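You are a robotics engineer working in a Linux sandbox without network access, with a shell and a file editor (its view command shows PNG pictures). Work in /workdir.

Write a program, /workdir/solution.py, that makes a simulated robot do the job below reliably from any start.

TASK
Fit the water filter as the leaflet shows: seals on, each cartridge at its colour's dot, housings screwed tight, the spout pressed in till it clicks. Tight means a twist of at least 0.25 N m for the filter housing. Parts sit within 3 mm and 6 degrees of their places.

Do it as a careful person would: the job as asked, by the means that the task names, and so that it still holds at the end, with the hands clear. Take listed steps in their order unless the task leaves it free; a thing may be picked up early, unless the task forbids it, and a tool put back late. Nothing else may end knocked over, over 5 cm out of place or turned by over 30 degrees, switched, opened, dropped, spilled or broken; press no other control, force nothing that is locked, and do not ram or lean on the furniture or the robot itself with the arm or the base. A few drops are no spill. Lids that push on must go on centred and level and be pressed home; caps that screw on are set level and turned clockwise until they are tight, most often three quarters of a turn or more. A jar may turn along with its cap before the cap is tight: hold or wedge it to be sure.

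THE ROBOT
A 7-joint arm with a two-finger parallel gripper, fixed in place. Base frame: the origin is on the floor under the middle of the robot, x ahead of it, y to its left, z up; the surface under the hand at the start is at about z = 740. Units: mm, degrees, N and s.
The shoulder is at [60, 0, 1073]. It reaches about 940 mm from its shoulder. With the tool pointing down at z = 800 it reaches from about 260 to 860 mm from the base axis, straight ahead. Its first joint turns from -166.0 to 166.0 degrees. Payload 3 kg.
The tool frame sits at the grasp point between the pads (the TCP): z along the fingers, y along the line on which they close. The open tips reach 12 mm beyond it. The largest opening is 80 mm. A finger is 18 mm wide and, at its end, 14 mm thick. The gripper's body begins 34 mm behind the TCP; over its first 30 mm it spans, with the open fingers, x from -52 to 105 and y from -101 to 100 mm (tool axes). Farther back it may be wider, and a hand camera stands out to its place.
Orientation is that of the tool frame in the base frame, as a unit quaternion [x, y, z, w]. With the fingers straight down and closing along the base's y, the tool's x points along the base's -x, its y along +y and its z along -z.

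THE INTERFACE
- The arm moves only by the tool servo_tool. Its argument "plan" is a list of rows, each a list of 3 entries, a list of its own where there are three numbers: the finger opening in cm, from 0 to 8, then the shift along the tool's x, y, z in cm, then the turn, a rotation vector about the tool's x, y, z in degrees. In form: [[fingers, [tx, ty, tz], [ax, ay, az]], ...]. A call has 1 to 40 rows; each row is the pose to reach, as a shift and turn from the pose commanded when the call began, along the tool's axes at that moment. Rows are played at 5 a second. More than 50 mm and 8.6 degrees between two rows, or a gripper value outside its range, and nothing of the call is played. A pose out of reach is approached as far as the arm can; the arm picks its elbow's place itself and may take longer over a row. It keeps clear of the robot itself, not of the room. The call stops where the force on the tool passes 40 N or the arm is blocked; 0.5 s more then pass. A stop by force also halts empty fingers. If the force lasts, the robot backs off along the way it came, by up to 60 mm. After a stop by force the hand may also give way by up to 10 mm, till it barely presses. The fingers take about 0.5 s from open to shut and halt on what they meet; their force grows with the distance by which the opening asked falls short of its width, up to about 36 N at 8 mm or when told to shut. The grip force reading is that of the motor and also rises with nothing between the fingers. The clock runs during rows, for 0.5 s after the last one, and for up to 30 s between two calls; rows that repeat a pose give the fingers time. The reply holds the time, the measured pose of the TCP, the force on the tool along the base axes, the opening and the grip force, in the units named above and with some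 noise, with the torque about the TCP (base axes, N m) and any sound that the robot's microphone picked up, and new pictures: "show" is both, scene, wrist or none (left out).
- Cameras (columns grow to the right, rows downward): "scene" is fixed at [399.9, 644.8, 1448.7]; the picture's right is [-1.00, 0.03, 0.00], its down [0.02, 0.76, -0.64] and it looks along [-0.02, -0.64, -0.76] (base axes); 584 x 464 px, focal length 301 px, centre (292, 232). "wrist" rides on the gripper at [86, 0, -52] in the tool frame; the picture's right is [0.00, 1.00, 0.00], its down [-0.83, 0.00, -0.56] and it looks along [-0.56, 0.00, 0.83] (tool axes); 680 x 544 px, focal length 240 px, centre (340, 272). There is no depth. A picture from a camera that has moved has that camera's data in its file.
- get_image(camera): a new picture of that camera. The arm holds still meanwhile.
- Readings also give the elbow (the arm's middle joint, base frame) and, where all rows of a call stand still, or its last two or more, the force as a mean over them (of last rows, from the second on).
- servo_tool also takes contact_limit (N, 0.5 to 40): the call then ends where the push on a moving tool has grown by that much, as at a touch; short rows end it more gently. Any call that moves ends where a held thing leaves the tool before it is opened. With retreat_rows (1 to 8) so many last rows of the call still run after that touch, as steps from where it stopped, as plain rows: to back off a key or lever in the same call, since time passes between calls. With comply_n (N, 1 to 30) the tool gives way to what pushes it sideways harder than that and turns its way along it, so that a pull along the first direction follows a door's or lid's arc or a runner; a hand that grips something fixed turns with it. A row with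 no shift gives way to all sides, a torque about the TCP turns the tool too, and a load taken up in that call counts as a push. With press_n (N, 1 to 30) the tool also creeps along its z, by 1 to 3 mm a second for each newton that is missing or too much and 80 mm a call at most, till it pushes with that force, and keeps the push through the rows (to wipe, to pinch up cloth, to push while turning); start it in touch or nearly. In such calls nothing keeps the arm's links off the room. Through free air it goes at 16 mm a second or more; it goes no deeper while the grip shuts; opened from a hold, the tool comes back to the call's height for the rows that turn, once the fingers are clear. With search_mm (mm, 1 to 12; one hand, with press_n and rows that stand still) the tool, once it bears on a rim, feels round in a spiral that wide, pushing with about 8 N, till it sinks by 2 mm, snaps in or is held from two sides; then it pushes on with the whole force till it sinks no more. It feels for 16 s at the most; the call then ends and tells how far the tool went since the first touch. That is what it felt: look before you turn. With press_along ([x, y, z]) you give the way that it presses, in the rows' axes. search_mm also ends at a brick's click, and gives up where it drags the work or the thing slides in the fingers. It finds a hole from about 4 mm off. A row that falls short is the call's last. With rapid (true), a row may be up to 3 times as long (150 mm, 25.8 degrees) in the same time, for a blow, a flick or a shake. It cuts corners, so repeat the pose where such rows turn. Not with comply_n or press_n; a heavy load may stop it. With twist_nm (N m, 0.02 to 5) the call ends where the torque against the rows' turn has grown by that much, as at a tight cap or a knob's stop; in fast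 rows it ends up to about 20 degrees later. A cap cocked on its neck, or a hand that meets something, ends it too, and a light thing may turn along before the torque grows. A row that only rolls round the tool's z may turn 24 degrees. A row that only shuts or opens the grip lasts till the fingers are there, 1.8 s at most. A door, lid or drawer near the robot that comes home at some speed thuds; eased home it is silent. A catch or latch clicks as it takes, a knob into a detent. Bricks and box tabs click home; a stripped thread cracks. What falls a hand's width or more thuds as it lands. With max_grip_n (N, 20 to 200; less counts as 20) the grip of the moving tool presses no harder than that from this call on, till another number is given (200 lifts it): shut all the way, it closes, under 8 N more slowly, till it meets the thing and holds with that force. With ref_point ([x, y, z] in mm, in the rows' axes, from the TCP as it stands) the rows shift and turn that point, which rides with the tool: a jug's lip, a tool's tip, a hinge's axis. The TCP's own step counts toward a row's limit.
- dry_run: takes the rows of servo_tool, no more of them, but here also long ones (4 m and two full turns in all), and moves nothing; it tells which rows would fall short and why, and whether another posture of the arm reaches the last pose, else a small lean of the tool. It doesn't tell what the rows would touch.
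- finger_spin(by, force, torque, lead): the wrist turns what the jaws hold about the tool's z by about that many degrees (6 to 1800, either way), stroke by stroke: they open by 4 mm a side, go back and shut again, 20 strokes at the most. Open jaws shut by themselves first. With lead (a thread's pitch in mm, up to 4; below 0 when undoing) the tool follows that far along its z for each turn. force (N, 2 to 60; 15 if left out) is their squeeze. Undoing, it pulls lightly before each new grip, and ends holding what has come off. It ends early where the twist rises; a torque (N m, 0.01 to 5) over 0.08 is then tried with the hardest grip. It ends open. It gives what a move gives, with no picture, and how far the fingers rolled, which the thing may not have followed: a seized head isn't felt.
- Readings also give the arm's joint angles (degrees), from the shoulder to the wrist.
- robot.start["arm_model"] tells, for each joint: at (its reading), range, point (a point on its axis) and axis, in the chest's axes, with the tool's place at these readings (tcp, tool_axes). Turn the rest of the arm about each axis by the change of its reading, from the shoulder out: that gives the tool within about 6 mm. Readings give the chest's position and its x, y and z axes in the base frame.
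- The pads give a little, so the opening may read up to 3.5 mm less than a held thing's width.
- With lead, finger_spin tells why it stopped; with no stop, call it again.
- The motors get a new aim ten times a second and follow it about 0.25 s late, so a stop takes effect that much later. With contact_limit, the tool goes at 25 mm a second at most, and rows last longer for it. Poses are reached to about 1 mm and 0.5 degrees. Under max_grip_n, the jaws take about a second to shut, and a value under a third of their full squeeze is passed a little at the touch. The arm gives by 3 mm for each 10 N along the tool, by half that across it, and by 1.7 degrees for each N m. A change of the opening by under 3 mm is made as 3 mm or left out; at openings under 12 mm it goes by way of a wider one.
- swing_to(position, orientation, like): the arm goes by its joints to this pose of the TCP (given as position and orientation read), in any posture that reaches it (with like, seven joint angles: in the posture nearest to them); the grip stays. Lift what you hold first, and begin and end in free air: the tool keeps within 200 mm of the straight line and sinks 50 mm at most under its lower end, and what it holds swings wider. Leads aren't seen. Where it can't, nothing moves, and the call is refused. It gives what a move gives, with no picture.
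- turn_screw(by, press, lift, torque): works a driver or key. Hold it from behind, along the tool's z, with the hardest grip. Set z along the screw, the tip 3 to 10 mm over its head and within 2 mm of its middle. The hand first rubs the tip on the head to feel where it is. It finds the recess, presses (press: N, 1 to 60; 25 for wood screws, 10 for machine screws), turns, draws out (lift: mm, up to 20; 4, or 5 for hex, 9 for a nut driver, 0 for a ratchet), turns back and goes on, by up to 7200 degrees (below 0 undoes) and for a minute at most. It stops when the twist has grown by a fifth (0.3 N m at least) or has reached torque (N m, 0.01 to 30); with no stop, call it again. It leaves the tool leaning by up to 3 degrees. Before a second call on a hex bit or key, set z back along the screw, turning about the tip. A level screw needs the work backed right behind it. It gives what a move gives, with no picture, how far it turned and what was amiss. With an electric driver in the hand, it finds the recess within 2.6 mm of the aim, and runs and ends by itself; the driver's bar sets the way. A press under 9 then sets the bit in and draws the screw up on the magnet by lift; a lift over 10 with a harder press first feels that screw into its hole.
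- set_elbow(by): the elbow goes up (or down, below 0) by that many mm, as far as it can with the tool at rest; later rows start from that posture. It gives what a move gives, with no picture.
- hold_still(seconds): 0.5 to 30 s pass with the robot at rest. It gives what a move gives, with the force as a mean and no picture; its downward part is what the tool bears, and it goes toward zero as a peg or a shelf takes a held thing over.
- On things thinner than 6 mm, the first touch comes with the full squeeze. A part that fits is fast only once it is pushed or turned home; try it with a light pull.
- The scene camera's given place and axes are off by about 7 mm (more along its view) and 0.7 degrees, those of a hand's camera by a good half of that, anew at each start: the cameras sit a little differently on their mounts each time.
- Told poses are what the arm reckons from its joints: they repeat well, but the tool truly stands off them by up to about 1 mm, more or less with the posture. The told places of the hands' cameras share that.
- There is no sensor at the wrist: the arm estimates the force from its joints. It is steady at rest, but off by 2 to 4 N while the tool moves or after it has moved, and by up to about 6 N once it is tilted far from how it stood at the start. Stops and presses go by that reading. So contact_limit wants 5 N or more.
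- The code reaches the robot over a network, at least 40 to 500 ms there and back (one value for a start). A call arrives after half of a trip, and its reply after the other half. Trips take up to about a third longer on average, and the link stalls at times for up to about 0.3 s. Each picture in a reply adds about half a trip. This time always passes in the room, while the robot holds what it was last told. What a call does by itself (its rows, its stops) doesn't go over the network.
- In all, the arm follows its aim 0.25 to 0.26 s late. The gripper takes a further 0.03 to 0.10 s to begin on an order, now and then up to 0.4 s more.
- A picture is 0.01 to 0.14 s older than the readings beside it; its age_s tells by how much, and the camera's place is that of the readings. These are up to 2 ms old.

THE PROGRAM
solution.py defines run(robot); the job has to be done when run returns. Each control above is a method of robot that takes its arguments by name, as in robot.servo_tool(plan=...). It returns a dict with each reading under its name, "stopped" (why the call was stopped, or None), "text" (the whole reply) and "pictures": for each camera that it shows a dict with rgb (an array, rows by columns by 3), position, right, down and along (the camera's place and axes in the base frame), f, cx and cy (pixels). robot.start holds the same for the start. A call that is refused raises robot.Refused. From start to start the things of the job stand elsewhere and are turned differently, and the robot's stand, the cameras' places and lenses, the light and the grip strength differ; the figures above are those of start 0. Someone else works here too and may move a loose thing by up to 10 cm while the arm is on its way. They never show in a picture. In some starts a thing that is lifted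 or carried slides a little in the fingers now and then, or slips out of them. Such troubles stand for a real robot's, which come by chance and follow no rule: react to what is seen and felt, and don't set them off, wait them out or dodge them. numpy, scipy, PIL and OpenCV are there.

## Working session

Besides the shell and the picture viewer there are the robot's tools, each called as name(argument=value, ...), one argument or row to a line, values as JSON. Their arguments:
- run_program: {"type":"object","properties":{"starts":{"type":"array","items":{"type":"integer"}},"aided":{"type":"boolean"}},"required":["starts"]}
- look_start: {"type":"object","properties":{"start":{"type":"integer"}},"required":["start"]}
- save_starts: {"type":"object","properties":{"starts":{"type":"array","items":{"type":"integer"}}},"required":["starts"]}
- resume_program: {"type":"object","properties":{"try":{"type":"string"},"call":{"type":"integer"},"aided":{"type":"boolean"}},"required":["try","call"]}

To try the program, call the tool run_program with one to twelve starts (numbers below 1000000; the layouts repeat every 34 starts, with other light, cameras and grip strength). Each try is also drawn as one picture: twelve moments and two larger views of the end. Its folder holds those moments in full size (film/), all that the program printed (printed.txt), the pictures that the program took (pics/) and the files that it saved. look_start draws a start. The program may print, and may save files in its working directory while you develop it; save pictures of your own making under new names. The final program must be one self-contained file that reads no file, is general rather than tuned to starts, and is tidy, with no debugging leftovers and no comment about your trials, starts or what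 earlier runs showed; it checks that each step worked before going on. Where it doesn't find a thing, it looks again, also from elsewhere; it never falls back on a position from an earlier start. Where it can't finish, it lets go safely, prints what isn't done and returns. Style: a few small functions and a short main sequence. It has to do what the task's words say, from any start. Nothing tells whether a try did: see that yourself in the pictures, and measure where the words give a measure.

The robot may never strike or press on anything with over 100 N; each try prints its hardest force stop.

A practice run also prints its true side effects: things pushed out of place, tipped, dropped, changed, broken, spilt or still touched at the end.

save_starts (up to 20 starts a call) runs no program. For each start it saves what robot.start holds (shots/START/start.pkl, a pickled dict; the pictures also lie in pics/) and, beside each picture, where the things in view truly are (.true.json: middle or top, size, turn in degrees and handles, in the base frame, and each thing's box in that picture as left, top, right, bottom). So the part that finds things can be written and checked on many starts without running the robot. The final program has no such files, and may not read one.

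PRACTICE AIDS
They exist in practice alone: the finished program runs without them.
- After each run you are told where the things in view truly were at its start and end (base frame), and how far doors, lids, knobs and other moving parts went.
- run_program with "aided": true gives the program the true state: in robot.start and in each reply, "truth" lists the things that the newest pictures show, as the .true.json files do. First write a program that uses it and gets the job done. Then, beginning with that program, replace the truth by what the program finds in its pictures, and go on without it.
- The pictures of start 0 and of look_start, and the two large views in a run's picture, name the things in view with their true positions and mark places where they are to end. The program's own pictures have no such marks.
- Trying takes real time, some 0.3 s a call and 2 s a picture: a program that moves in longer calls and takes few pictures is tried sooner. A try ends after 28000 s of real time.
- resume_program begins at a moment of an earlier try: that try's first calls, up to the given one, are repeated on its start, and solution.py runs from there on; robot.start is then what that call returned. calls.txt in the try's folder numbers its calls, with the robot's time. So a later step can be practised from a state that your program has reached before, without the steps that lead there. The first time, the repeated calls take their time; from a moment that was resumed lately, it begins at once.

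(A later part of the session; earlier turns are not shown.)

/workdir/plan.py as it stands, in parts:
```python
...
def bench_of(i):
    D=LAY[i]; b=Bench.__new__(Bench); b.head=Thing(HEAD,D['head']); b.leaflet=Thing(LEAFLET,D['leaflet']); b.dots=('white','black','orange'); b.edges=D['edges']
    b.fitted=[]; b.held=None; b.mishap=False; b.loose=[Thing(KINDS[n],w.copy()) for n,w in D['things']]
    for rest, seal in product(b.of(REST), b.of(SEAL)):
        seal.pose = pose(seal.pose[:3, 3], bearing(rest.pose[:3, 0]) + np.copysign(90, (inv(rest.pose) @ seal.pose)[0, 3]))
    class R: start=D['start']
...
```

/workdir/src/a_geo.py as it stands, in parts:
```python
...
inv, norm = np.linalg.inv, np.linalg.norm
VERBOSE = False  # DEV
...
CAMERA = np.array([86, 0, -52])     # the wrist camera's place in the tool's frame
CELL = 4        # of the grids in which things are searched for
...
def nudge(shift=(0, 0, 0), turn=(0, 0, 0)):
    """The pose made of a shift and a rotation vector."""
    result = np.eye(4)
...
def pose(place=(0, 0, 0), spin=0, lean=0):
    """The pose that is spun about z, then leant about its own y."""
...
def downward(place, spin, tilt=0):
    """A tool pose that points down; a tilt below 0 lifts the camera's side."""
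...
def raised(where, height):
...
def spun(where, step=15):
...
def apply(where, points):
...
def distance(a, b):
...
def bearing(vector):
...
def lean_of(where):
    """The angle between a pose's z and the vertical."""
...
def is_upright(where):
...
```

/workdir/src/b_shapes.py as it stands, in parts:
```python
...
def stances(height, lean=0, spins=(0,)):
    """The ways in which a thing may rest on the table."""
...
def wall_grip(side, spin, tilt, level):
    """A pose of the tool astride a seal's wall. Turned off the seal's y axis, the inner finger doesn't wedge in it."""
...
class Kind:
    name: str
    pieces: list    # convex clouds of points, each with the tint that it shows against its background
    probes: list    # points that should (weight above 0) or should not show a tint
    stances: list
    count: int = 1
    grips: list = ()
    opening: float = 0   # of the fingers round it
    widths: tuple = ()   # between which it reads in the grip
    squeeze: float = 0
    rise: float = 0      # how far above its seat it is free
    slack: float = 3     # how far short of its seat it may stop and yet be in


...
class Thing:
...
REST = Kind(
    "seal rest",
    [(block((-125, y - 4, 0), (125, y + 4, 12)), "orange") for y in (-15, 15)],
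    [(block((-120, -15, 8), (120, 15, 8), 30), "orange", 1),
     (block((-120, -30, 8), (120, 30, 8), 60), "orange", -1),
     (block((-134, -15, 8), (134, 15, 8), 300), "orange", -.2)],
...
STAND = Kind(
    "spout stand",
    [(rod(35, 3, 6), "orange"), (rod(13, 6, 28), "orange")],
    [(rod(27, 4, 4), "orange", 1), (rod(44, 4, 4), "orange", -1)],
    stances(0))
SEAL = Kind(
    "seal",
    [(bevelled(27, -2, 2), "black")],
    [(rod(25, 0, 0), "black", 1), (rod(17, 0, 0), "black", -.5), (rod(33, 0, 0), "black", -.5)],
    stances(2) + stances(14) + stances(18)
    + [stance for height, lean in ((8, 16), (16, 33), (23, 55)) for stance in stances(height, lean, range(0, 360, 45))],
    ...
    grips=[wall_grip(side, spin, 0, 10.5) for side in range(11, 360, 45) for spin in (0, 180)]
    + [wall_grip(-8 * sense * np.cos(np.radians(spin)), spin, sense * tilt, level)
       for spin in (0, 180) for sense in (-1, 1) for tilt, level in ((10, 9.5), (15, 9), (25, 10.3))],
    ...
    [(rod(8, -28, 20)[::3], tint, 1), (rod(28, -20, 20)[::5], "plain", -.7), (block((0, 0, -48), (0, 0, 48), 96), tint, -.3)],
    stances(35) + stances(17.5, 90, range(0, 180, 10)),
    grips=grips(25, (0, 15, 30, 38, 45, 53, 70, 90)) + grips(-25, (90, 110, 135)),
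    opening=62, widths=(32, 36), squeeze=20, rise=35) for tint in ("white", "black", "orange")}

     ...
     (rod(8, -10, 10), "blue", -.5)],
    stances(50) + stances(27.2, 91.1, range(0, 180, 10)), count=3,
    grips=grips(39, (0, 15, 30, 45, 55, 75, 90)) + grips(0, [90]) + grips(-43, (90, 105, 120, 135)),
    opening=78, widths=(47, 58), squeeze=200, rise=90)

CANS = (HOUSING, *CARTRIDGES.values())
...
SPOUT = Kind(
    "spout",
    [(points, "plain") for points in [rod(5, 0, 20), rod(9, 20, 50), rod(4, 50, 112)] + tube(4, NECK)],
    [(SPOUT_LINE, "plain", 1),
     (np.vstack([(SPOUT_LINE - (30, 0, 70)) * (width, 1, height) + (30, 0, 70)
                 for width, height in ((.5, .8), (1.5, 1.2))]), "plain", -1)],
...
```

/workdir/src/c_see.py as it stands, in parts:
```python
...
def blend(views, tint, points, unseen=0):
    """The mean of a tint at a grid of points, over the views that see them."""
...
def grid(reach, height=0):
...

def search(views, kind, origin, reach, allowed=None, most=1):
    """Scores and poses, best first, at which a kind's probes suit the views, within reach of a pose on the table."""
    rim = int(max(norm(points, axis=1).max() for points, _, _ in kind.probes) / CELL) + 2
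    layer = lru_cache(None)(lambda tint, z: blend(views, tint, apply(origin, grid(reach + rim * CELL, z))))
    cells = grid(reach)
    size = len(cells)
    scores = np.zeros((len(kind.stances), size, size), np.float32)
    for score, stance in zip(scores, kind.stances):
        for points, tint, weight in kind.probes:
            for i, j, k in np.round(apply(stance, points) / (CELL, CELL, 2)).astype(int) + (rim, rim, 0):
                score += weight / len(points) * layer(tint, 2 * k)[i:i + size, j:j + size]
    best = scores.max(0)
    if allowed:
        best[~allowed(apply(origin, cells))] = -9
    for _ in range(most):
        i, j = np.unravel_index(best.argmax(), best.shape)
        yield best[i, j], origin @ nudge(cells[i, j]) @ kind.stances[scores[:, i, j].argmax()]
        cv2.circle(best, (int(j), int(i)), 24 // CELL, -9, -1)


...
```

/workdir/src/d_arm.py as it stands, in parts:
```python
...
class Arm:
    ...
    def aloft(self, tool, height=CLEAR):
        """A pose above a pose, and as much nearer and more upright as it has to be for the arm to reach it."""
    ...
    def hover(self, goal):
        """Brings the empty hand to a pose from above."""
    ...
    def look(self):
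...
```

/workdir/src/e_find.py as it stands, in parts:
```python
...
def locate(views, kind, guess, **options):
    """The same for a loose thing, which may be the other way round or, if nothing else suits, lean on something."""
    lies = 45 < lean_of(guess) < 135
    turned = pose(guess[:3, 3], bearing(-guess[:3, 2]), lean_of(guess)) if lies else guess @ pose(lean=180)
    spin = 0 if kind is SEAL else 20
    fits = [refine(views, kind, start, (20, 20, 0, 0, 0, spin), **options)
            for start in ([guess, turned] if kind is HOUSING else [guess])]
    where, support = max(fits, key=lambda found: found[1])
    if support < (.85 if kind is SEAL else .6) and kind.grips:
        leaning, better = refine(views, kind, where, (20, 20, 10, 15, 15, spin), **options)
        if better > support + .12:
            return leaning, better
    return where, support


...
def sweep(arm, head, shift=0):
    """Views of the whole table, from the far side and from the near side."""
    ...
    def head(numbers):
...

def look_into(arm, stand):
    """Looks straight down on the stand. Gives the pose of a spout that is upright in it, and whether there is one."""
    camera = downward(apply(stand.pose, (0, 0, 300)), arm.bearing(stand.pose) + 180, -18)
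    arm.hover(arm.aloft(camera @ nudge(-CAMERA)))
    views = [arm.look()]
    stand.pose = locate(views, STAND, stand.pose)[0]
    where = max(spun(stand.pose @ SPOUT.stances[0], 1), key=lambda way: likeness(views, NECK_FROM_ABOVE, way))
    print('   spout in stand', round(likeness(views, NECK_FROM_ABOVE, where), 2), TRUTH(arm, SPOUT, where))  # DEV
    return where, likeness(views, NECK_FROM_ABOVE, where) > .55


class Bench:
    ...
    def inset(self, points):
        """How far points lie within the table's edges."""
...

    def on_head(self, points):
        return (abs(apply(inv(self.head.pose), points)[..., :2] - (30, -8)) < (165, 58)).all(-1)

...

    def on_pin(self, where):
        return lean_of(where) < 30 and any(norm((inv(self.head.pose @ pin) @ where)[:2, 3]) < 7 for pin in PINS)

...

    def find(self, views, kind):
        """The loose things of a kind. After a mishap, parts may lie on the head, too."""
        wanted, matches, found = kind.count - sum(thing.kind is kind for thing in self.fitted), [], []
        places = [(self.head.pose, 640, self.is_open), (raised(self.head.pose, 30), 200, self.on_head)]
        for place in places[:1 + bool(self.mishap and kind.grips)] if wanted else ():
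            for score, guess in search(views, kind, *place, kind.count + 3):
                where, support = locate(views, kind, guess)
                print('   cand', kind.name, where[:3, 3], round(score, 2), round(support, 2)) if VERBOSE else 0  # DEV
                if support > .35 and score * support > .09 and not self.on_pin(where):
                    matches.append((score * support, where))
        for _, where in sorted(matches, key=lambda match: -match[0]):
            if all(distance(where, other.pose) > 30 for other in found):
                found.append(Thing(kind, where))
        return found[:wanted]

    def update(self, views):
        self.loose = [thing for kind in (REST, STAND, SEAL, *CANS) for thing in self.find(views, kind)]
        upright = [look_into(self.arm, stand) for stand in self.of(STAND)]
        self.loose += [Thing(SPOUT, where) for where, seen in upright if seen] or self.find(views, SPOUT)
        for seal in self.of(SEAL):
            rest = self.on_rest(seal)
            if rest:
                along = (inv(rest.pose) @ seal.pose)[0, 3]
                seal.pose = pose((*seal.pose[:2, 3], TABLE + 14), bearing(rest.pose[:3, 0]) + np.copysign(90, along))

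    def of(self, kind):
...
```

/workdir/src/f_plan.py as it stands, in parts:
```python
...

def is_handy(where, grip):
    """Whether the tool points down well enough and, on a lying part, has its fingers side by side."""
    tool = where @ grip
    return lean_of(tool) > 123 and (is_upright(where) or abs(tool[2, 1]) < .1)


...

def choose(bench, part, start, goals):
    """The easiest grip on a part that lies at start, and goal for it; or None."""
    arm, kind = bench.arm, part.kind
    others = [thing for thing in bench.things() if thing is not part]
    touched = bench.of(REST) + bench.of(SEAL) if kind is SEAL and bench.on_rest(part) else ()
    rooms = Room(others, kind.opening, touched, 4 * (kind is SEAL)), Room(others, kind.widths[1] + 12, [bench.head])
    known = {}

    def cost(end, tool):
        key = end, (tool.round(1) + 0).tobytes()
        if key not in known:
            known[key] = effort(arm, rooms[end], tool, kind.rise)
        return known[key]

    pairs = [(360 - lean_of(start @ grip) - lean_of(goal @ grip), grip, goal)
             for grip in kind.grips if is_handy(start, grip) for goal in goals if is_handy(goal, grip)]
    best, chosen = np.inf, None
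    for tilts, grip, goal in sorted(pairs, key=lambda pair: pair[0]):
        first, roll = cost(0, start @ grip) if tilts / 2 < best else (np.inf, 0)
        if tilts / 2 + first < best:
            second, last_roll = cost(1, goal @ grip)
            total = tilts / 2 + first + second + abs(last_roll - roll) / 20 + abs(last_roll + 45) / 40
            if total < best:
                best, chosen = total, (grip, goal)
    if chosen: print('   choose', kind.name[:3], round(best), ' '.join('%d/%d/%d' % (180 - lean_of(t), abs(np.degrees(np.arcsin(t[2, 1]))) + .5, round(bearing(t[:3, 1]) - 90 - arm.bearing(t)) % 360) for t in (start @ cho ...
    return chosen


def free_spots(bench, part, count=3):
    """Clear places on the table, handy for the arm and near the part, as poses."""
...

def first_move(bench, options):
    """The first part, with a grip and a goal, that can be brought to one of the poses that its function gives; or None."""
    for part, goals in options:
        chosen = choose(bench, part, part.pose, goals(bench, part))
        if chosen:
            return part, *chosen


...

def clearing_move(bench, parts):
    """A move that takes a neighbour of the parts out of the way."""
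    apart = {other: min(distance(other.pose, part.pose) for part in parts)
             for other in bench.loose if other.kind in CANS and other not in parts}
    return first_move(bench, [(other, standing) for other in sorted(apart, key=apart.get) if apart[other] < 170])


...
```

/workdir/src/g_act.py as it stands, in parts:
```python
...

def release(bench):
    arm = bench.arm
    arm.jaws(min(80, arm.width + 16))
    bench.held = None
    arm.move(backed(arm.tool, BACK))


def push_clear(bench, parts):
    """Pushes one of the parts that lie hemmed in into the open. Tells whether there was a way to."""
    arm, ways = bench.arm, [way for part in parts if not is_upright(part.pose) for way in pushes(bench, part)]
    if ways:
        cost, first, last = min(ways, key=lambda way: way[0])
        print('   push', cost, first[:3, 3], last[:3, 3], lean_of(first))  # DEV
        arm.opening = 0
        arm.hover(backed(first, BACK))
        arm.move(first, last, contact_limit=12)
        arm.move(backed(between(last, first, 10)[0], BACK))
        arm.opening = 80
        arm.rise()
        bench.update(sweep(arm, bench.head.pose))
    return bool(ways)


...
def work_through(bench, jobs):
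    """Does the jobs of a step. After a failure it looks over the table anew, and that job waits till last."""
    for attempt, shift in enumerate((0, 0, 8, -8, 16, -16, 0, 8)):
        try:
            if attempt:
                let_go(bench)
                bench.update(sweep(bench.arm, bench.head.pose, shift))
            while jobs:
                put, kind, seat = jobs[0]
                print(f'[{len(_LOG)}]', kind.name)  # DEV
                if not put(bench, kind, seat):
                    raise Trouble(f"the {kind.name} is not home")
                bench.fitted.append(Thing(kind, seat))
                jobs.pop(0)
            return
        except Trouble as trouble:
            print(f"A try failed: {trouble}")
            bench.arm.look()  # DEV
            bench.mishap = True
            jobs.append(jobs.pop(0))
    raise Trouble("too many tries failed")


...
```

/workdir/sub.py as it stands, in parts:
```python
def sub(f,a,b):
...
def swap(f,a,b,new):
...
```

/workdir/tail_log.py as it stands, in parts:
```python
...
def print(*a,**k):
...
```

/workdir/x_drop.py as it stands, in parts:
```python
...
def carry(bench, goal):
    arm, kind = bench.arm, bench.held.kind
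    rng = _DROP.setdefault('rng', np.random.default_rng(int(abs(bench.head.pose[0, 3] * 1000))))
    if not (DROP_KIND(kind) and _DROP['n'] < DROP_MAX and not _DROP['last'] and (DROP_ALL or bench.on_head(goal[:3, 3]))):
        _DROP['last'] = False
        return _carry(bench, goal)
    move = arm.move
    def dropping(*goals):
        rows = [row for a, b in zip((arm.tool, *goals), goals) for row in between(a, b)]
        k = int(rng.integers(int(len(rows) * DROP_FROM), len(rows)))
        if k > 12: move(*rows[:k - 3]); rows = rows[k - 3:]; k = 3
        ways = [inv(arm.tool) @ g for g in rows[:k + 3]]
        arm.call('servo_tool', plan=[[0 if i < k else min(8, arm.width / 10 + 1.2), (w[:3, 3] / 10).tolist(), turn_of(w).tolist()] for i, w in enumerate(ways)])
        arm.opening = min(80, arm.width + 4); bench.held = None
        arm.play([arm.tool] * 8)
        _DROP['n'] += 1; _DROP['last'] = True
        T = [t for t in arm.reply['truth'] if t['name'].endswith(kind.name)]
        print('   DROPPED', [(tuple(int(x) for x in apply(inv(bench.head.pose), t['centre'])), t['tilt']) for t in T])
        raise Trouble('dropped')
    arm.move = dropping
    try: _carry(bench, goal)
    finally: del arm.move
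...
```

View /workdir/v/a.png

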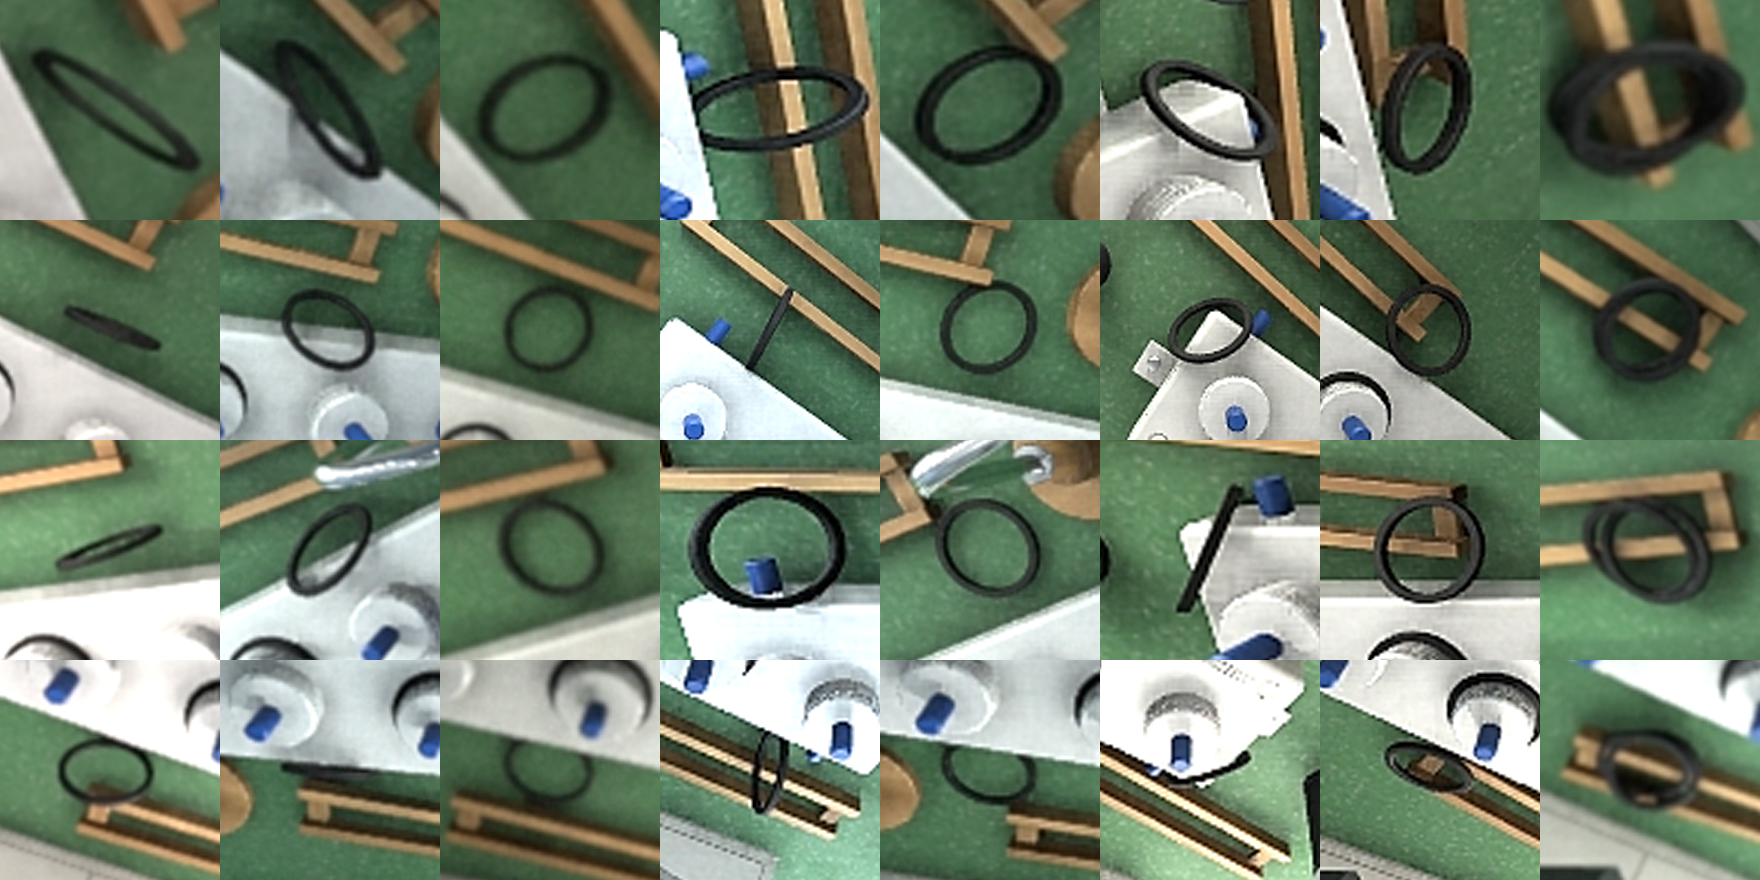

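```bash
cd /workdir && python - <<'E'
from sub import *
swap('b_shapes.py','''    stances(2) + stances(14) + stances(18)''','''    + [wall_grip(-8''','''    stances(2) + stances(14) + stances(27, 90, range(0, 180, 15)), count=3,
    askew=[stance for lift, lean in product((2, 8, 14, 32, 46), range(0, 91, 15)) if lift < 14 or lean < 50
           for stance in stances(lift + 25 * np.sin(np.radians(lean)), lean, range(0, 360, 15 + 345 * (lean == 0)))],
    grips=[wall_grip(side, spin, 0, 10.5) for side in np.arange(11, 360, 22.5) for spin in (0, 180)]
''')
sub('b_shapes.py','''    stances: list
    count: int = 1
''','''    stances: list
    count: int = 1
    askew: list = ()    # stances in which it may lie on other things after a fall
''')
sub('b_shapes.py','''    stances(35) + stances(17.5, 90, range(0, 180, 10)),
''','''    stances(35) + stances(17.5, 90, range(0, 180, 10)),
    askew=stances(47.5, 90, range(0, 180, 10)) + stances(24, 75, range(0, 360, 15)) + stances(36, 55, range(0, 360, 15)),
''')
sub('b_shapes.py','''range(0, 180, 10)), count=3,
''','''range(0, 180, 10)), count=3,
    askew=stances(57, 90, range(0, 180, 10)) + stances(38, 75, range(0, 360, 15)) + stances(52, 55, range(0, 360, 15)),
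''')
swap('c_see.py','def search(','    best = scores.max(0)','''def search(views, kind, origin, reach, allowed=None, most=1, askew=()):
    """Scores and poses, best first, at which a kind's probes suit the views, within reach of a pose on the table."""
    rim = int(max(norm(points, axis=1).max() for points, _, _ in kind.probes) / CELL) + 2
    layer = lru_cache(None)(lambda tint, z: blend(views, tint, apply(origin, grid(reach + rim * CELL, z))))
    cells, ways = grid(reach), [*kind.stances, *askew]
    size = len(cells)
    scores = np.zeros((len(ways), size, size), np.float32)
    for score, stance in zip(scores, ways):
        for points, tint, weight in kind.probes:
            for i, j, k in np.round(apply(stance, points) / (CELL, CELL, 2)).astype(int) + (rim, rim, 0):
                score += weight / len(points) * layer(tint, 2 * k)[i:i + size, j:j + size]
''')
sub('c_see.py','kind.stances[scores[:, i, j].argmax()]','ways[scores[:, i, j].argmax()]')
sub('e_find.py','spin = 0 if kind is SEAL else 20','spin = 0 if kind is SEAL and lean_of(guess) < 5 else 20')
swap('e_find.py','def look_into(','    stand.pose = locate(','''def look_down(arm, spot):
    """A view from straight above a spot on the table."""
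    camera = downward(spot + (0, 0, 300), bearing(spot - arm.shoulder) + 180, -18)
    arm.hover(arm.aloft(camera @ nudge(-CAMERA)))
    return arm.look()


def look_into(arm, stand):
    """The pose of a spout that is upright in the stand, and whether there is one."""
    views = [look_down(arm, stand.pose[:3, 3])]
''')
swap('e_find.py','    def on_head(','    def on_pin(','''    def is_clear(self, points):
        """Whether points lie over the table and beside the leaflet."""
        to_leaflet = apply(inv(self.leaflet.pose), points)
        return (self.inset(points) > 12) & ((abs(to_leaflet[..., 0]) > 220) | (to_leaflet[..., 1] < -8))

    def is_open(self, points):
        """Whether they lie beside the head, too."""
        return self.is_clear(points) & (abs(apply(inv(self.head.pose), points)[..., :2] - (30, -8)) > (165, 58)).any(-1)

''')
swap('e_find.py','    def find(','        for seal in self.of(SEAL)','''    def find(self, kind, wide, close):
        """The loose things of a kind: on the open table in the wide views, in any way near the head in the close ones."""
        wanted, matches, found = kind.count - sum(thing.kind is kind for thing in self.fitted), [], []
        searches = [(wide, search(wide, kind, self.head.pose, 640, self.is_open, kind.count + 3))]
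        if close:
            searches += [(close, search(close, kind, self.head.pose @ nudge((0, 50, 0)), 260, self.is_clear, kind.count + 3, kind.askew))]
        for views, guesses in searches if wanted else ():
            for score, guess in guesses:
                where, support = locate(views, kind, guess)
                print('   cand', kind.name, where[:3, 3], round(lean_of(where)), round(score, 2), round(support, 2)) if VERBOSE else 0  # DEV
                if support > .35 and score * support > .09 and not self.on_pin(where):
                    matches.append((score * support, where))
        for _, where in sorted(matches, key=lambda match: -match[0]):
            if all(distance(where, other.pose) > 30 for other in found):
                found.append(Thing(kind, where))
        return found[:wanted]

    def look_over(self, shift=0):
        wide = sweep(self.arm, self.head.pose, shift)
        spots = apply(self.head.pose, [(-160, -40, 0), (0, -40, 0), (160, -40, 0), (160, 150, 0), (0, 150, 0), (-160, 150, 0)])
        self.update(wide, [look_down(self.arm, spot) for spot in spots if self.mishap])

    def update(self, wide, close=()):
        self.loose = [thing for kind in (REST, STAND, SEAL, *CANS) for thing in self.find(kind, wide, close)]
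        upright = [look_into(self.arm, stand) for stand in self.of(STAND)]
        self.loose += [Thing(SPOUT, where) for where, seen in upright if seen] or self.find(SPOUT, wide, close)
        print('   loose', [(t.kind.name[:3], *apply(inv(self.head.pose), t.pose[:3, 3]).round().astype(int).tolist(), round(lean_of(t.pose))) for t in self.loose])  # DEV
''')
sub('g_act.py','bench.update(sweep(arm, bench.head.pose))','bench.look_over()')
sub('g_act.py','bench.update(sweep(bench.arm, bench.head.pose, shift))','bench.look_over(shift)')
sub('g_act.py','''        release(bench)
        bench.loose.append(Thing(part.kind, goal))
''','''        release(bench)
        bench.loose.append(Thing(part.kind, goal))
        if part.kind is SEAL:
            bench.look_over()
''')
sub('f_plan.py','''def choose(bench, part, start, goals):
    """The easiest grip on a part that lies at start, and goal for it; or None."""''','''def choose(bench, part, start, goals, grips=None):
    """The easiest grip on a part that lies at start, and goal for it; or None."""''')
sub('f_plan.py','''             for grip in kind.grips if is_handy(start, grip) for goal in goals if is_handy(goal, grip)]''','''             for grip in grips or kind.grips if is_handy(kind, start, grip) for goal in goals if is_handy(kind, goal, grip)]''')
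sub('f_plan.py','def is_handy(where, grip):','def is_handy(kind, where, grip):')
sub('f_plan.py','(is_upright(where) or','(kind is SEAL or is_upright(where) or')
swap('f_plan.py','def first_move(','def clearing_move(','''def pinches(seal):
    """Grips from above on the wall of a seal that lies anyhow; a tilted hand takes it with the pads' lower corners."""
    for side, flip, tilt, depth in product(range(0, 360, 15), (0, 180), (0, -20, 20, -35, 35), (1.5, 6)):
        wall = seal.pose @ pose(spin=side) @ nudge((0, 25, 0))
        tool = downward(wall[:3, 3], bearing(wall[:3, 0]) + flip, tilt)
        corner = np.array([9 * np.sign(-tool[2, 0] * abs(tilt)), 0, 12])
        tool = tool @ nudge(-corner * (.6, 0, 1))
        if abs(wall[2, 0]) < .5:
            yield inv(seal.pose) @ raised(tool, wall[2, 3] - depth - apply(tool, corner)[2])


def tipping(bench, seal):
    """Poses on free spots from which a seal, let go, falls flat."""
    lean = min(lean_of(seal.pose), 180 - lean_of(seal.pose))
    level = np.cross(seal.pose[:3, 2], (0, 0, np.copysign(1, seal.pose[2, 2])))
    tipped = nudge(turn=level * max(0, lean - 65)) @ nudge(-seal.pose[:3, 3]) @ seal.pose
    return [goal for spot in free_spots(bench, seal) for goal in spun(raised(spot, 8 + 25 * np.sin(np.radians(lean))) @ tipped, 45)]


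def first_move(bench, options):
    """The first part, with a grip and a goal, that can be brought to one of the poses that its function gives; or None."""
    for part, goals in options:
        chosen = choose(bench, part, part.pose, goals(bench, part), goals is tipping and list(pinches(part)))
        if chosen:
            return part, *chosen


def next_move(bench, parts, seats):
    """A move of one of the parts to a seat if that can be, else to a handier place."""
    return first_move(bench, [(part, lambda *_: seats) for part in parts if lean_of(part.pose) < 25]
                      + [(part, tipping if part.kind is SEAL else standing) for part in parts]
                      + [(part, lying) for part in parts if part.kind in CANS])


''')
sub('g_act.py','for part in parts if not is_upright(part.pose) for way in pushes','for part in parts if part.kind is not SEAL and not is_upright(part.pose) for way in pushes')
E
sed -i 's/bench.on_head(goal\[:3, 3\])/not bench.is_open(goal[:3, 3])/' x_drop.py
cat > t51.py <<'E'
from plan import *
for i,c,lean,spin in ((32,(54,70,27),90,20),(33,(67,50,24),57,90),(3,(-76,71,29),80,0),(5,(80,85,2),0,0),(9,(-124,31,23),54,130),(9,(11,68,23),21,90),(1,(24,84,2),0,0),(24,(4,92,9),15,-90),(1,(42,30,40),20,0),(1,(-42,-35,32),0,0)):
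    b=bench_of(i); s=b.of(SEAL)[0]; b.loose=[t for t in b.loose if t.kind is not SEAL]+[s]; s.pose=b.head.pose@pose(c,spin,lean)
    seats=spun(raised(b.head.pose,49)); t0=time.time()
    m=next_move(b,[s],seats)
    print(i,c,lean,m and ('seat' if any(m[2] is g for g in seats) else 'tip %d z %.1f'%(lean_of(m[2]),m[2][2,3])),'%.0fs'%(time.time()-t0))
E
./build.sh x_cfg.py x_drop.py; export OMP_NUM_THREADS=1 OPENBLAS_NUM_THREADS=1; timeout 550 python t51.py
```

```text
   choose sea 18 0/0/188 25/25/146
32 (54, 70, 27) 90 tip 65 z 773.0 5s
   choose sea 24 0/0/78 0/0/76
33 (67, 50, 24) 57 tip 57 z 769.0 3s
   choose sea 9 0/0/335 14/15/12
3 (-76, 71, 29) 80 tip 65 z 772.6 6s
   choose sea 53 0/0/166 0/0/166
5 (80, 85, 2) 0 tip 0 z 748.0 7s
   choose sea 64 20/0/76 20/0/47
9 (-124, 31, 23) 54 tip 54 z 768.2 3s
   choose sea 35 11/3/328 10/0/339
9 (11, 68, 23) 21 seat 3s
   choose sea 7 0/0/161 0/0/157
1 (24, 84, 2) 0 seat 1s
   choose sea 41 0/0/75 0/0/62
24 (4, 92, 9) 15 tip 14 z 754.5 9s
   choose sea 36 5/3/78 15/0/102
1 (42, 30, 40) 20 seat 4s
   choose sea 46 0/0/40 0/0/45
1 (-42, -35, 32) 0 seat 2s
```

```bash
cd /workdir; ls; wc -l src/*.py; cat build.sh; cat x_cfg.py; cat x_drop.py
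```

```text
__pycache__
ba.py
build.sh
cs.py
cs2.py
dev.py
ev.py
ev2.py
geo1.py
geo2.py
geo3.py
held.pkl
inst.py
lay.pkl
lay.py
lib0.py
mkheld.py
mklay.py
mont.py
pics
plan.py
plan12.txt
r46.npy
recal.py
rl.py
runs
shots
solution.py
src
st.py
start0
sub.py
t1.py
t10.py
t11.py
t12.py
t13.py
t14.py
t2.py
t20.py
t21.py
t22.py
t23.py
t24.py
t25.py
t26.py
t27.py
t28.py
t3.py
t30.py
t31.py
t32.py
t33.py
t34.py
t35.py
t36.py
t37.py
t38.py
t39.py
t4.py
t40.py
t41.py
t42.py
t43.py
t44.py
t45.py
t46.py
t47.py
t48.py
t49.py
t5.py
t50.py
t51.py
t6.py
t7.py
t8.py
t9.py
tail_log.py
v
x_cfg.py
x_drop.py
x_head.npy
x_stick.py
x_survey.py
x_survey2.py
   94 src/a_geo.py
  158 src/b_shapes.py
  177 src/c_see.py
  136 src/d_arm.py
  179 src/e_find.py
  166 src/f_plan.py
  316 src/g_act.py
    8 src/z_dev.py
 1234 total
#!/bin/bash
# build.sh [experiment files]
cd /workdir; cat src/*.py "$@" tail_log.py > solution.py; python -m py_compile solution.py
DROP_KIND = lambda kind: kind is SEAL
DROP_MAX, DROP_FROM, DROP_ALL, DROP_STEPS = 4, .15, False, (0,)

# dev only: lets go of things in mid-carry, to try the recovery
import os as _os
_carry = carry
_DROP = dict(n=0, last=False)
def carry(bench, goal):
    arm, kind = bench.arm, bench.held.kind
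    rng = _DROP.setdefault('rng', np.random.default_rng(int(abs(bench.head.pose[0, 3] * 1000))))
    if not (DROP_KIND(kind) and _DROP['n'] < DROP_MAX and not _DROP['last'] and (DROP_ALL or not bench.is_open(goal[:3, 3]))):
        _DROP['last'] = False
        return _carry(bench, goal)
    move = arm.move
    def dropping(*goals):
        rows = [row for a, b in zip((arm.tool, *goals), goals) for row in between(a, b)]
        k = int(rng.integers(int(len(rows) * DROP_FROM), len(rows)))
        if k > 12: move(*rows[:k - 3]); rows = rows[k - 3:]; k = 3
        ways = [inv(arm.tool) @ g for g in rows[:k + 3]]
        arm.call('servo_tool', plan=[[0 if i < k else min(8, arm.width / 10 + 1.2), (w[:3, 3] / 10).tolist(), turn_of(w).tolist()] for i, w in enumerate(ways)])
        arm.opening = min(80, arm.width + 4); bench.held = None
        arm.play([arm.tool] * 8)
        _DROP['n'] += 1; _DROP['last'] = True
        T = [t for t in arm.reply['truth'] if t['name'].endswith(kind.name)]
        print('   DROPPED', [(tuple(int(x) for x in apply(inv(bench.head.pose), t['centre'])), t['tilt']) for t in T])
        raise Trouble('dropped')
    arm.move = dropping
    try: _carry(bench, goal)
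    finally: del arm.move
_print = print
def experiment(robot):
    arm = Arm(robot); bench = survey(arm)
    _STATE.update(head=bench.head.pose, mount=arm.mount)
    try:
        for k, jobs in enumerate(steps(bench)):
            if k in DROP_STEPS: work_through(bench, jobs)
        print('all done; drops', _DROP['n'])
    except Trouble as t: print('FAILED', t)
```

```bash
cd /workdir; cat src/a_geo.py src/b_shapes.py
```

```text
"""Fits the water filter: seals, cartridges, housings, spout.

Lengths are in mm and angles in degrees. A pose is a 4x4 matrix in the base frame.
"""
from contextlib import suppress
from dataclasses import dataclass
from functools import lru_cache
from itertools import permutations, product

import cv2
import numpy as np
from scipy.ndimage import gaussian_filter1d
from scipy.spatial import ConvexHull, cKDTree
from scipy.spatial.transform import Rotation

inv, norm = np.linalg.inv, np.linalg.norm

VERBOSE = False  # DEV
TABLE = 740     # height of the table
CLEAR = TABLE + 220     # a height at which the empty hand passes over all things
BACK = 75       # how far the hand stands back to look at a part
CAMERA = np.array([86, 0, -52])     # the wrist camera's place in the tool's frame
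CELL = 4        # of the grids in which things are searched for


class Trouble(Exception):
    """A step did not work."""


# ---------------------------------------------------------------- poses

def nudge(shift=(0, 0, 0), turn=(0, 0, 0)):
    """The pose made of a shift and a rotation vector."""
    result = np.eye(4)
    result[:3, :3] = cv2.Rodrigues(np.radians(np.array(turn, float)))[0]
    result[:3, 3] = shift
    return result


def pose(place=(0, 0, 0), spin=0, lean=0):
    """The pose that is spun about z, then leant about its own y."""
    return nudge(place, (0, 0, spin)) @ nudge(turn=(0, lean, 0))


def downward(place, spin, tilt=0):
    """A tool pose that points down; a tilt below 0 lifts the camera's side."""
    return pose(place, spin, 180 - tilt)


def raised(where, height):
    return nudge((0, 0, height)) @ where


def spun(where, step=15):
    return [nudge(where[:3, 3], (0, 0, spin)) @ nudge(-where[:3, 3]) @ where for spin in range(0, 360, step)]


def backed(tool, distance):
    return tool @ nudge((0, 0, -distance))


def turn_of(where):
    return Rotation.from_matrix(where[:3, :3]).as_rotvec(degrees=True)


def apply(where, points):
    return np.asarray(points) @ where[:3, :3].T + where[:3, 3]


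def distance(a, b):
    return norm(a[:3, 3] - b[:3, 3])


def bearing(vector):
    return np.degrees(np.arctan2(vector[1], vector[0]))


def lean_of(where):
    """The angle between a pose's z and the vertical."""
    return np.degrees(np.arccos(np.clip(where[2, 2], -1, 1)))


def is_upright(where):
    return lean_of(where) < 45


def between(a, b, step=40, turn=7.5):
    """Poses on the straight way from a to b, with b and without a."""
    way = inv(a) @ b
    shift, rotation = way[:3, 3], turn_of(way)
    count = int(max(norm(shift) / step, norm(rotation) / turn)) + 1
    return [a @ nudge(shift * k / count, rotation * k / count) for k in range(1, count + 1)]


# ---------------------------------------------------------------- what the things are like

def rod(radius, bottom, top, where=np.eye(4)):
    """Points on the side of a cylinder round the z axis of a pose."""
    angles = np.linspace(0, 2 * np.pi, 32 if radius > 8 else 16, endpoint=False)
    levels = np.linspace(bottom, top, int(np.ceil((top - bottom) / 8)) + 1)
    return apply(where, [(radius * np.cos(a), radius * np.sin(a), z) for z in levels for a in angles])


def bevelled(radius, bottom, top, low=1, high=1):
    """Points on a cylinder whose lower and upper edges are bevelled."""
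    return np.vstack([rod(radius - low, bottom, bottom), rod(radius, bottom + low, top - high), rod(radius - high, top, top)])


def block(low, high, step=8):
    """Points that fill a box."""
    return np.array(list(product(*(np.linspace(a, b, int(np.ceil((b - a) / step)) + 1) for a, b in zip(low, high)))))


def tube(radius, line):
    """Short rods along a line in the x-z plane."""
    return [rod(radius, 0, norm(b - a), pose(a, 0, bearing((b - a)[[2, 0]]))) for a, b in zip(line, line[1:])]


def stances(height, lean=0, spins=(0,)):
    """The ways in which a thing may rest on the table."""
    return [pose((0, 0, height), spin, lean) for spin in spins]


def grips(level, tilts):
    """Poses of the tool across a round part's axis, in the part's frame."""
    tilts = sorted({*tilts, *np.negative(tilts)})
    return [downward((0, 0, level), spin, tilt) for spin in range(0, 360, 15) for tilt in tilts]


def wall_grip(side, spin, tilt, level):
    """A pose of the tool astride a seal's wall. Turned off the seal's y axis, the inner finger doesn't wedge in it."""
    return pose(spin=side) @ pose((0, 24.5, 0), spin) @ downward((-tilt / 10, 0, level), 0, tilt)


@dataclass(eq=False)
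class Kind:
    name: str
    pieces: list    # convex clouds of points, each with the tint that it shows against its background
    probes: list    # points that should (weight above 0) or should not show a tint
    stances: list
    count: int = 1
    askew: list = ()    # stances in which it may lie on other things after a fall
    grips: list = ()
    opening: float = 0   # of the fingers round it
    widths: tuple = ()   # between which it reads in the grip
    squeeze: float = 0
    rise: float = 0      # how far above its seat it is free
    slack: float = 3     # how far short of its seat it may stop and yet be in


@dataclass(eq=False)
class Thing:
    kind: Kind
    pose: np.ndarray

    def points(self):
        return apply(self.pose, np.vstack([points for points, _ in self.kind.pieces]))


PINS = [pose((along, 0, 0)) for along in (-85, 0, 85)]
SOCKET = pose((155, 0, 0))
DOT = (-27.1, -45.4, 30)
HEAD = Kind(
    "filter head",
    [(np.vstack([block((-129 + e, -60 + e, z), (189 - e, 44 - e, z)) for e, z in ((1.2, 1.2), (0, 4), (0, 26), (1.2, 28.8), (4, 30))]), "plain"),
     (rod(11.8, 30, 50, SOCKET), "blue")]
    + [(rod(21.5, 30, 46, pin), "plain") for pin in PINS]
    + [(np.vstack([rod(5.9, 46, 64.5, pin), rod(4.4, 66, 66, pin)]), "blue") for pin in PINS],
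    [(block((-115, -50, 28), (175, 34, 28), 42), "white", 1),
     (block((-115, -74, 0), (175, -74, 0), 30), "plain", -1),
     (block((-150, -40, 0), (-150, 30, 0), 70), "plain", -.3),
     (apply(SOCKET, [(0, 0, 40), (0, 0, 48)]), "blue", .5),
     (block((-85, 0, 56), (85, 0, 56), 85), "blue", .5)],
    stances(0, 0, range(0, 360, 6)))

SLOPE = pose(spin=90, lean=36)
LEAFLET = Kind(
    "leaflet",
    [(apply(SLOPE, block((0, -215, 0), (0, 215, 330), 12)), "plain")],
    [(apply(SLOPE, block((0, -200, 8), (0, 200, 88), 80)), "plain", 1),
     (apply(SLOPE, block((0, -222, 8), (0, 222, 8), 500)), "plain", -.3),
     (block((-200, -8, 0), (200, -8, 0), 40), "plain", -.7)],
    stances(0, 0, range(-20, 21, 2)))

REST = Kind(
    "seal rest",
    [(block((-125, y - 4, 0), (125, y + 4, 12)), "orange") for y in (-15, 15)],
    [(block((-120, -15, 8), (120, 15, 8), 30), "orange", 1),
     (block((-120, -30, 8), (120, 30, 8), 60), "orange", -1),
     (block((-134, -15, 8), (134, 15, 8), 300), "orange", -.2)],
    stances(0, 0, range(0, 180, 3)))

STAND = Kind(
    "spout stand",
    [(rod(35, 3, 6), "orange"), (rod(13, 6, 28), "orange")],
    [(rod(27, 4, 4), "orange", 1), (rod(44, 4, 4), "orange", -1)],
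    stances(0))

SEAL = Kind(
    "seal",
    [(bevelled(27, -2, 2), "black")],
    [(rod(25, 0, 0), "black", 1), (rod(17, 0, 0), "black", -.5), (rod(33, 0, 0), "black", -.5)],
    stances(2) + stances(14) + stances(27, 90, range(0, 180, 15)), count=3,
    askew=[stance for lift, lean in product((2, 8, 14, 32, 46), range(0, 91, 15)) if lift < 14 or lean < 50
           for stance in stances(lift + 25 * np.sin(np.radians(lean)), lean, range(0, 360, 15 + 345 * (lean == 0)))],
    grips=[wall_grip(side, spin, 0, 10.5) for side in np.arange(11, 360, 22.5) for spin in (0, 180)]
    + [wall_grip(-8 * sense * np.cos(np.radians(spin)), spin, sense * tilt, level)
       for spin in (0, 180) for sense in (-1, 1) for tilt, level in ((10, 9.5), (15, 9), (25, 10.3))],
    opening=20, widths=(3, 8), squeeze=20, rise=48)

CARTRIDGES = {tint: Kind(
    tint + " cartridge",
    [(points, "plain") for points in (bevelled(17.4, -35, -30, 1.2, 0), rod(16.8, -30, 30), bevelled(17.4, 30, 35, 0, 1.2))],
    [(rod(8, -28, 20)[::3], tint, 1), (rod(28, -20, 20)[::5], "plain", -.7), (block((0, 0, -48), (0, 0, 48), 96), tint, -.3)],
    stances(35) + stances(17.5, 90, range(0, 180, 10)),
    askew=stances(47.5, 90, range(0, 180, 10)) + stances(24, 75, range(0, 360, 15)) + stances(36, 55, range(0, 360, 15)),
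    grips=grips(25, (0, 15, 30, 38, 45, 53, 70, 90)) + grips(-25, (90, 110, 135)),
    opening=62, widths=(32, 36), squeeze=20, rise=35) for tint in ("white", "black", "orange")}

HOUSING = Kind(
    "housing",
    [(bevelled(27.9, -50, -36), "blue"), (rod(24.7, -36, 34), "plain"), (bevelled(26.1, 34, 50, 1, 1.9), "blue")],
    [(np.vstack([rod(24, -43, -43), rod(24, 43, 43)]), "blue", 1),
     (np.vstack([rod(38, -43, -43), rod(38, 43, 43)]), "blue", -.5),
     (rod(8, -10, 10), "blue", -.5)],
    stances(50) + stances(27.2, 91.1, range(0, 180, 10)), count=3,
    askew=stances(57, 90, range(0, 180, 10)) + stances(38, 75, range(0, 360, 15)) + stances(52, 55, range(0, 360, 15)),
    grips=grips(39, (0, 15, 30, 45, 55, 75, 90)) + grips(0, [90]) + grips(-43, (90, 105, 120, 135)),
    opening=78, widths=(47, 58), squeeze=200, rise=90)

CANS = (HOUSING, *CARTRIDGES.values())

NECK = np.array([(0, 0, 112), (4, 0, 121), (12, 0, 131.5), (21, 0, 136.5), (31, 0, 137),
                 (41, 0, 137), (52, 0, 132), (61, 0, 119), (61, 0, 97)])
NECK_FROM_ABOVE = [(block((12, -2, 135), (56, 2, 135), 4), "grey", 1),
                   (np.vstack([block((12, y, 135), (56, y, 135), 4) for y in (-8, 8)]), "grey", -1)]
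SPOUT_LINE = np.vstack([block((0, 0, 5), (0, 0, 100), 16), NECK])
SPOUT = Kind(
    "spout",
    [(points, "plain") for points in [rod(5, 0, 20), rod(9, 20, 50), rod(4, 50, 112)] + tube(4, NECK)],
    [(SPOUT_LINE, "plain", 1),
     (np.vstack([(SPOUT_LINE - (30, 0, 70)) * (width, 1, height) + (30, 0, 70)
                 for width, height in ((.5, .8), (1.5, 1.2))]), "plain", -1)],
    stances(7, 1.3) + [stance @ pose(spin=face) for stance in stances(11.6, 93, range(0, 360, 4)) for face in (90, -90)],
    grips=[downward((12, 0, 129), spin, tilt) for spin in (0, 180) for tilt in (-10, 0, 10)]
    + [nudge((30, 0, 137), (roll, 0, 0)) @ downward((0, 0, 0), spin, tilt)
       for spin in (0, 180) for tilt in (-20, 0, 20) for roll in (-20, 20)]
    + [pose((0, 0, 95), spin) @ downward((np.copysign(9, -tilt), 0, 0), 0, tilt)
       for spin in (90, -90) for tilt in (-55, -45, 45, 55)],
    opening=30, widths=(6, 11), squeeze=200, rise=35, slack=12)
```

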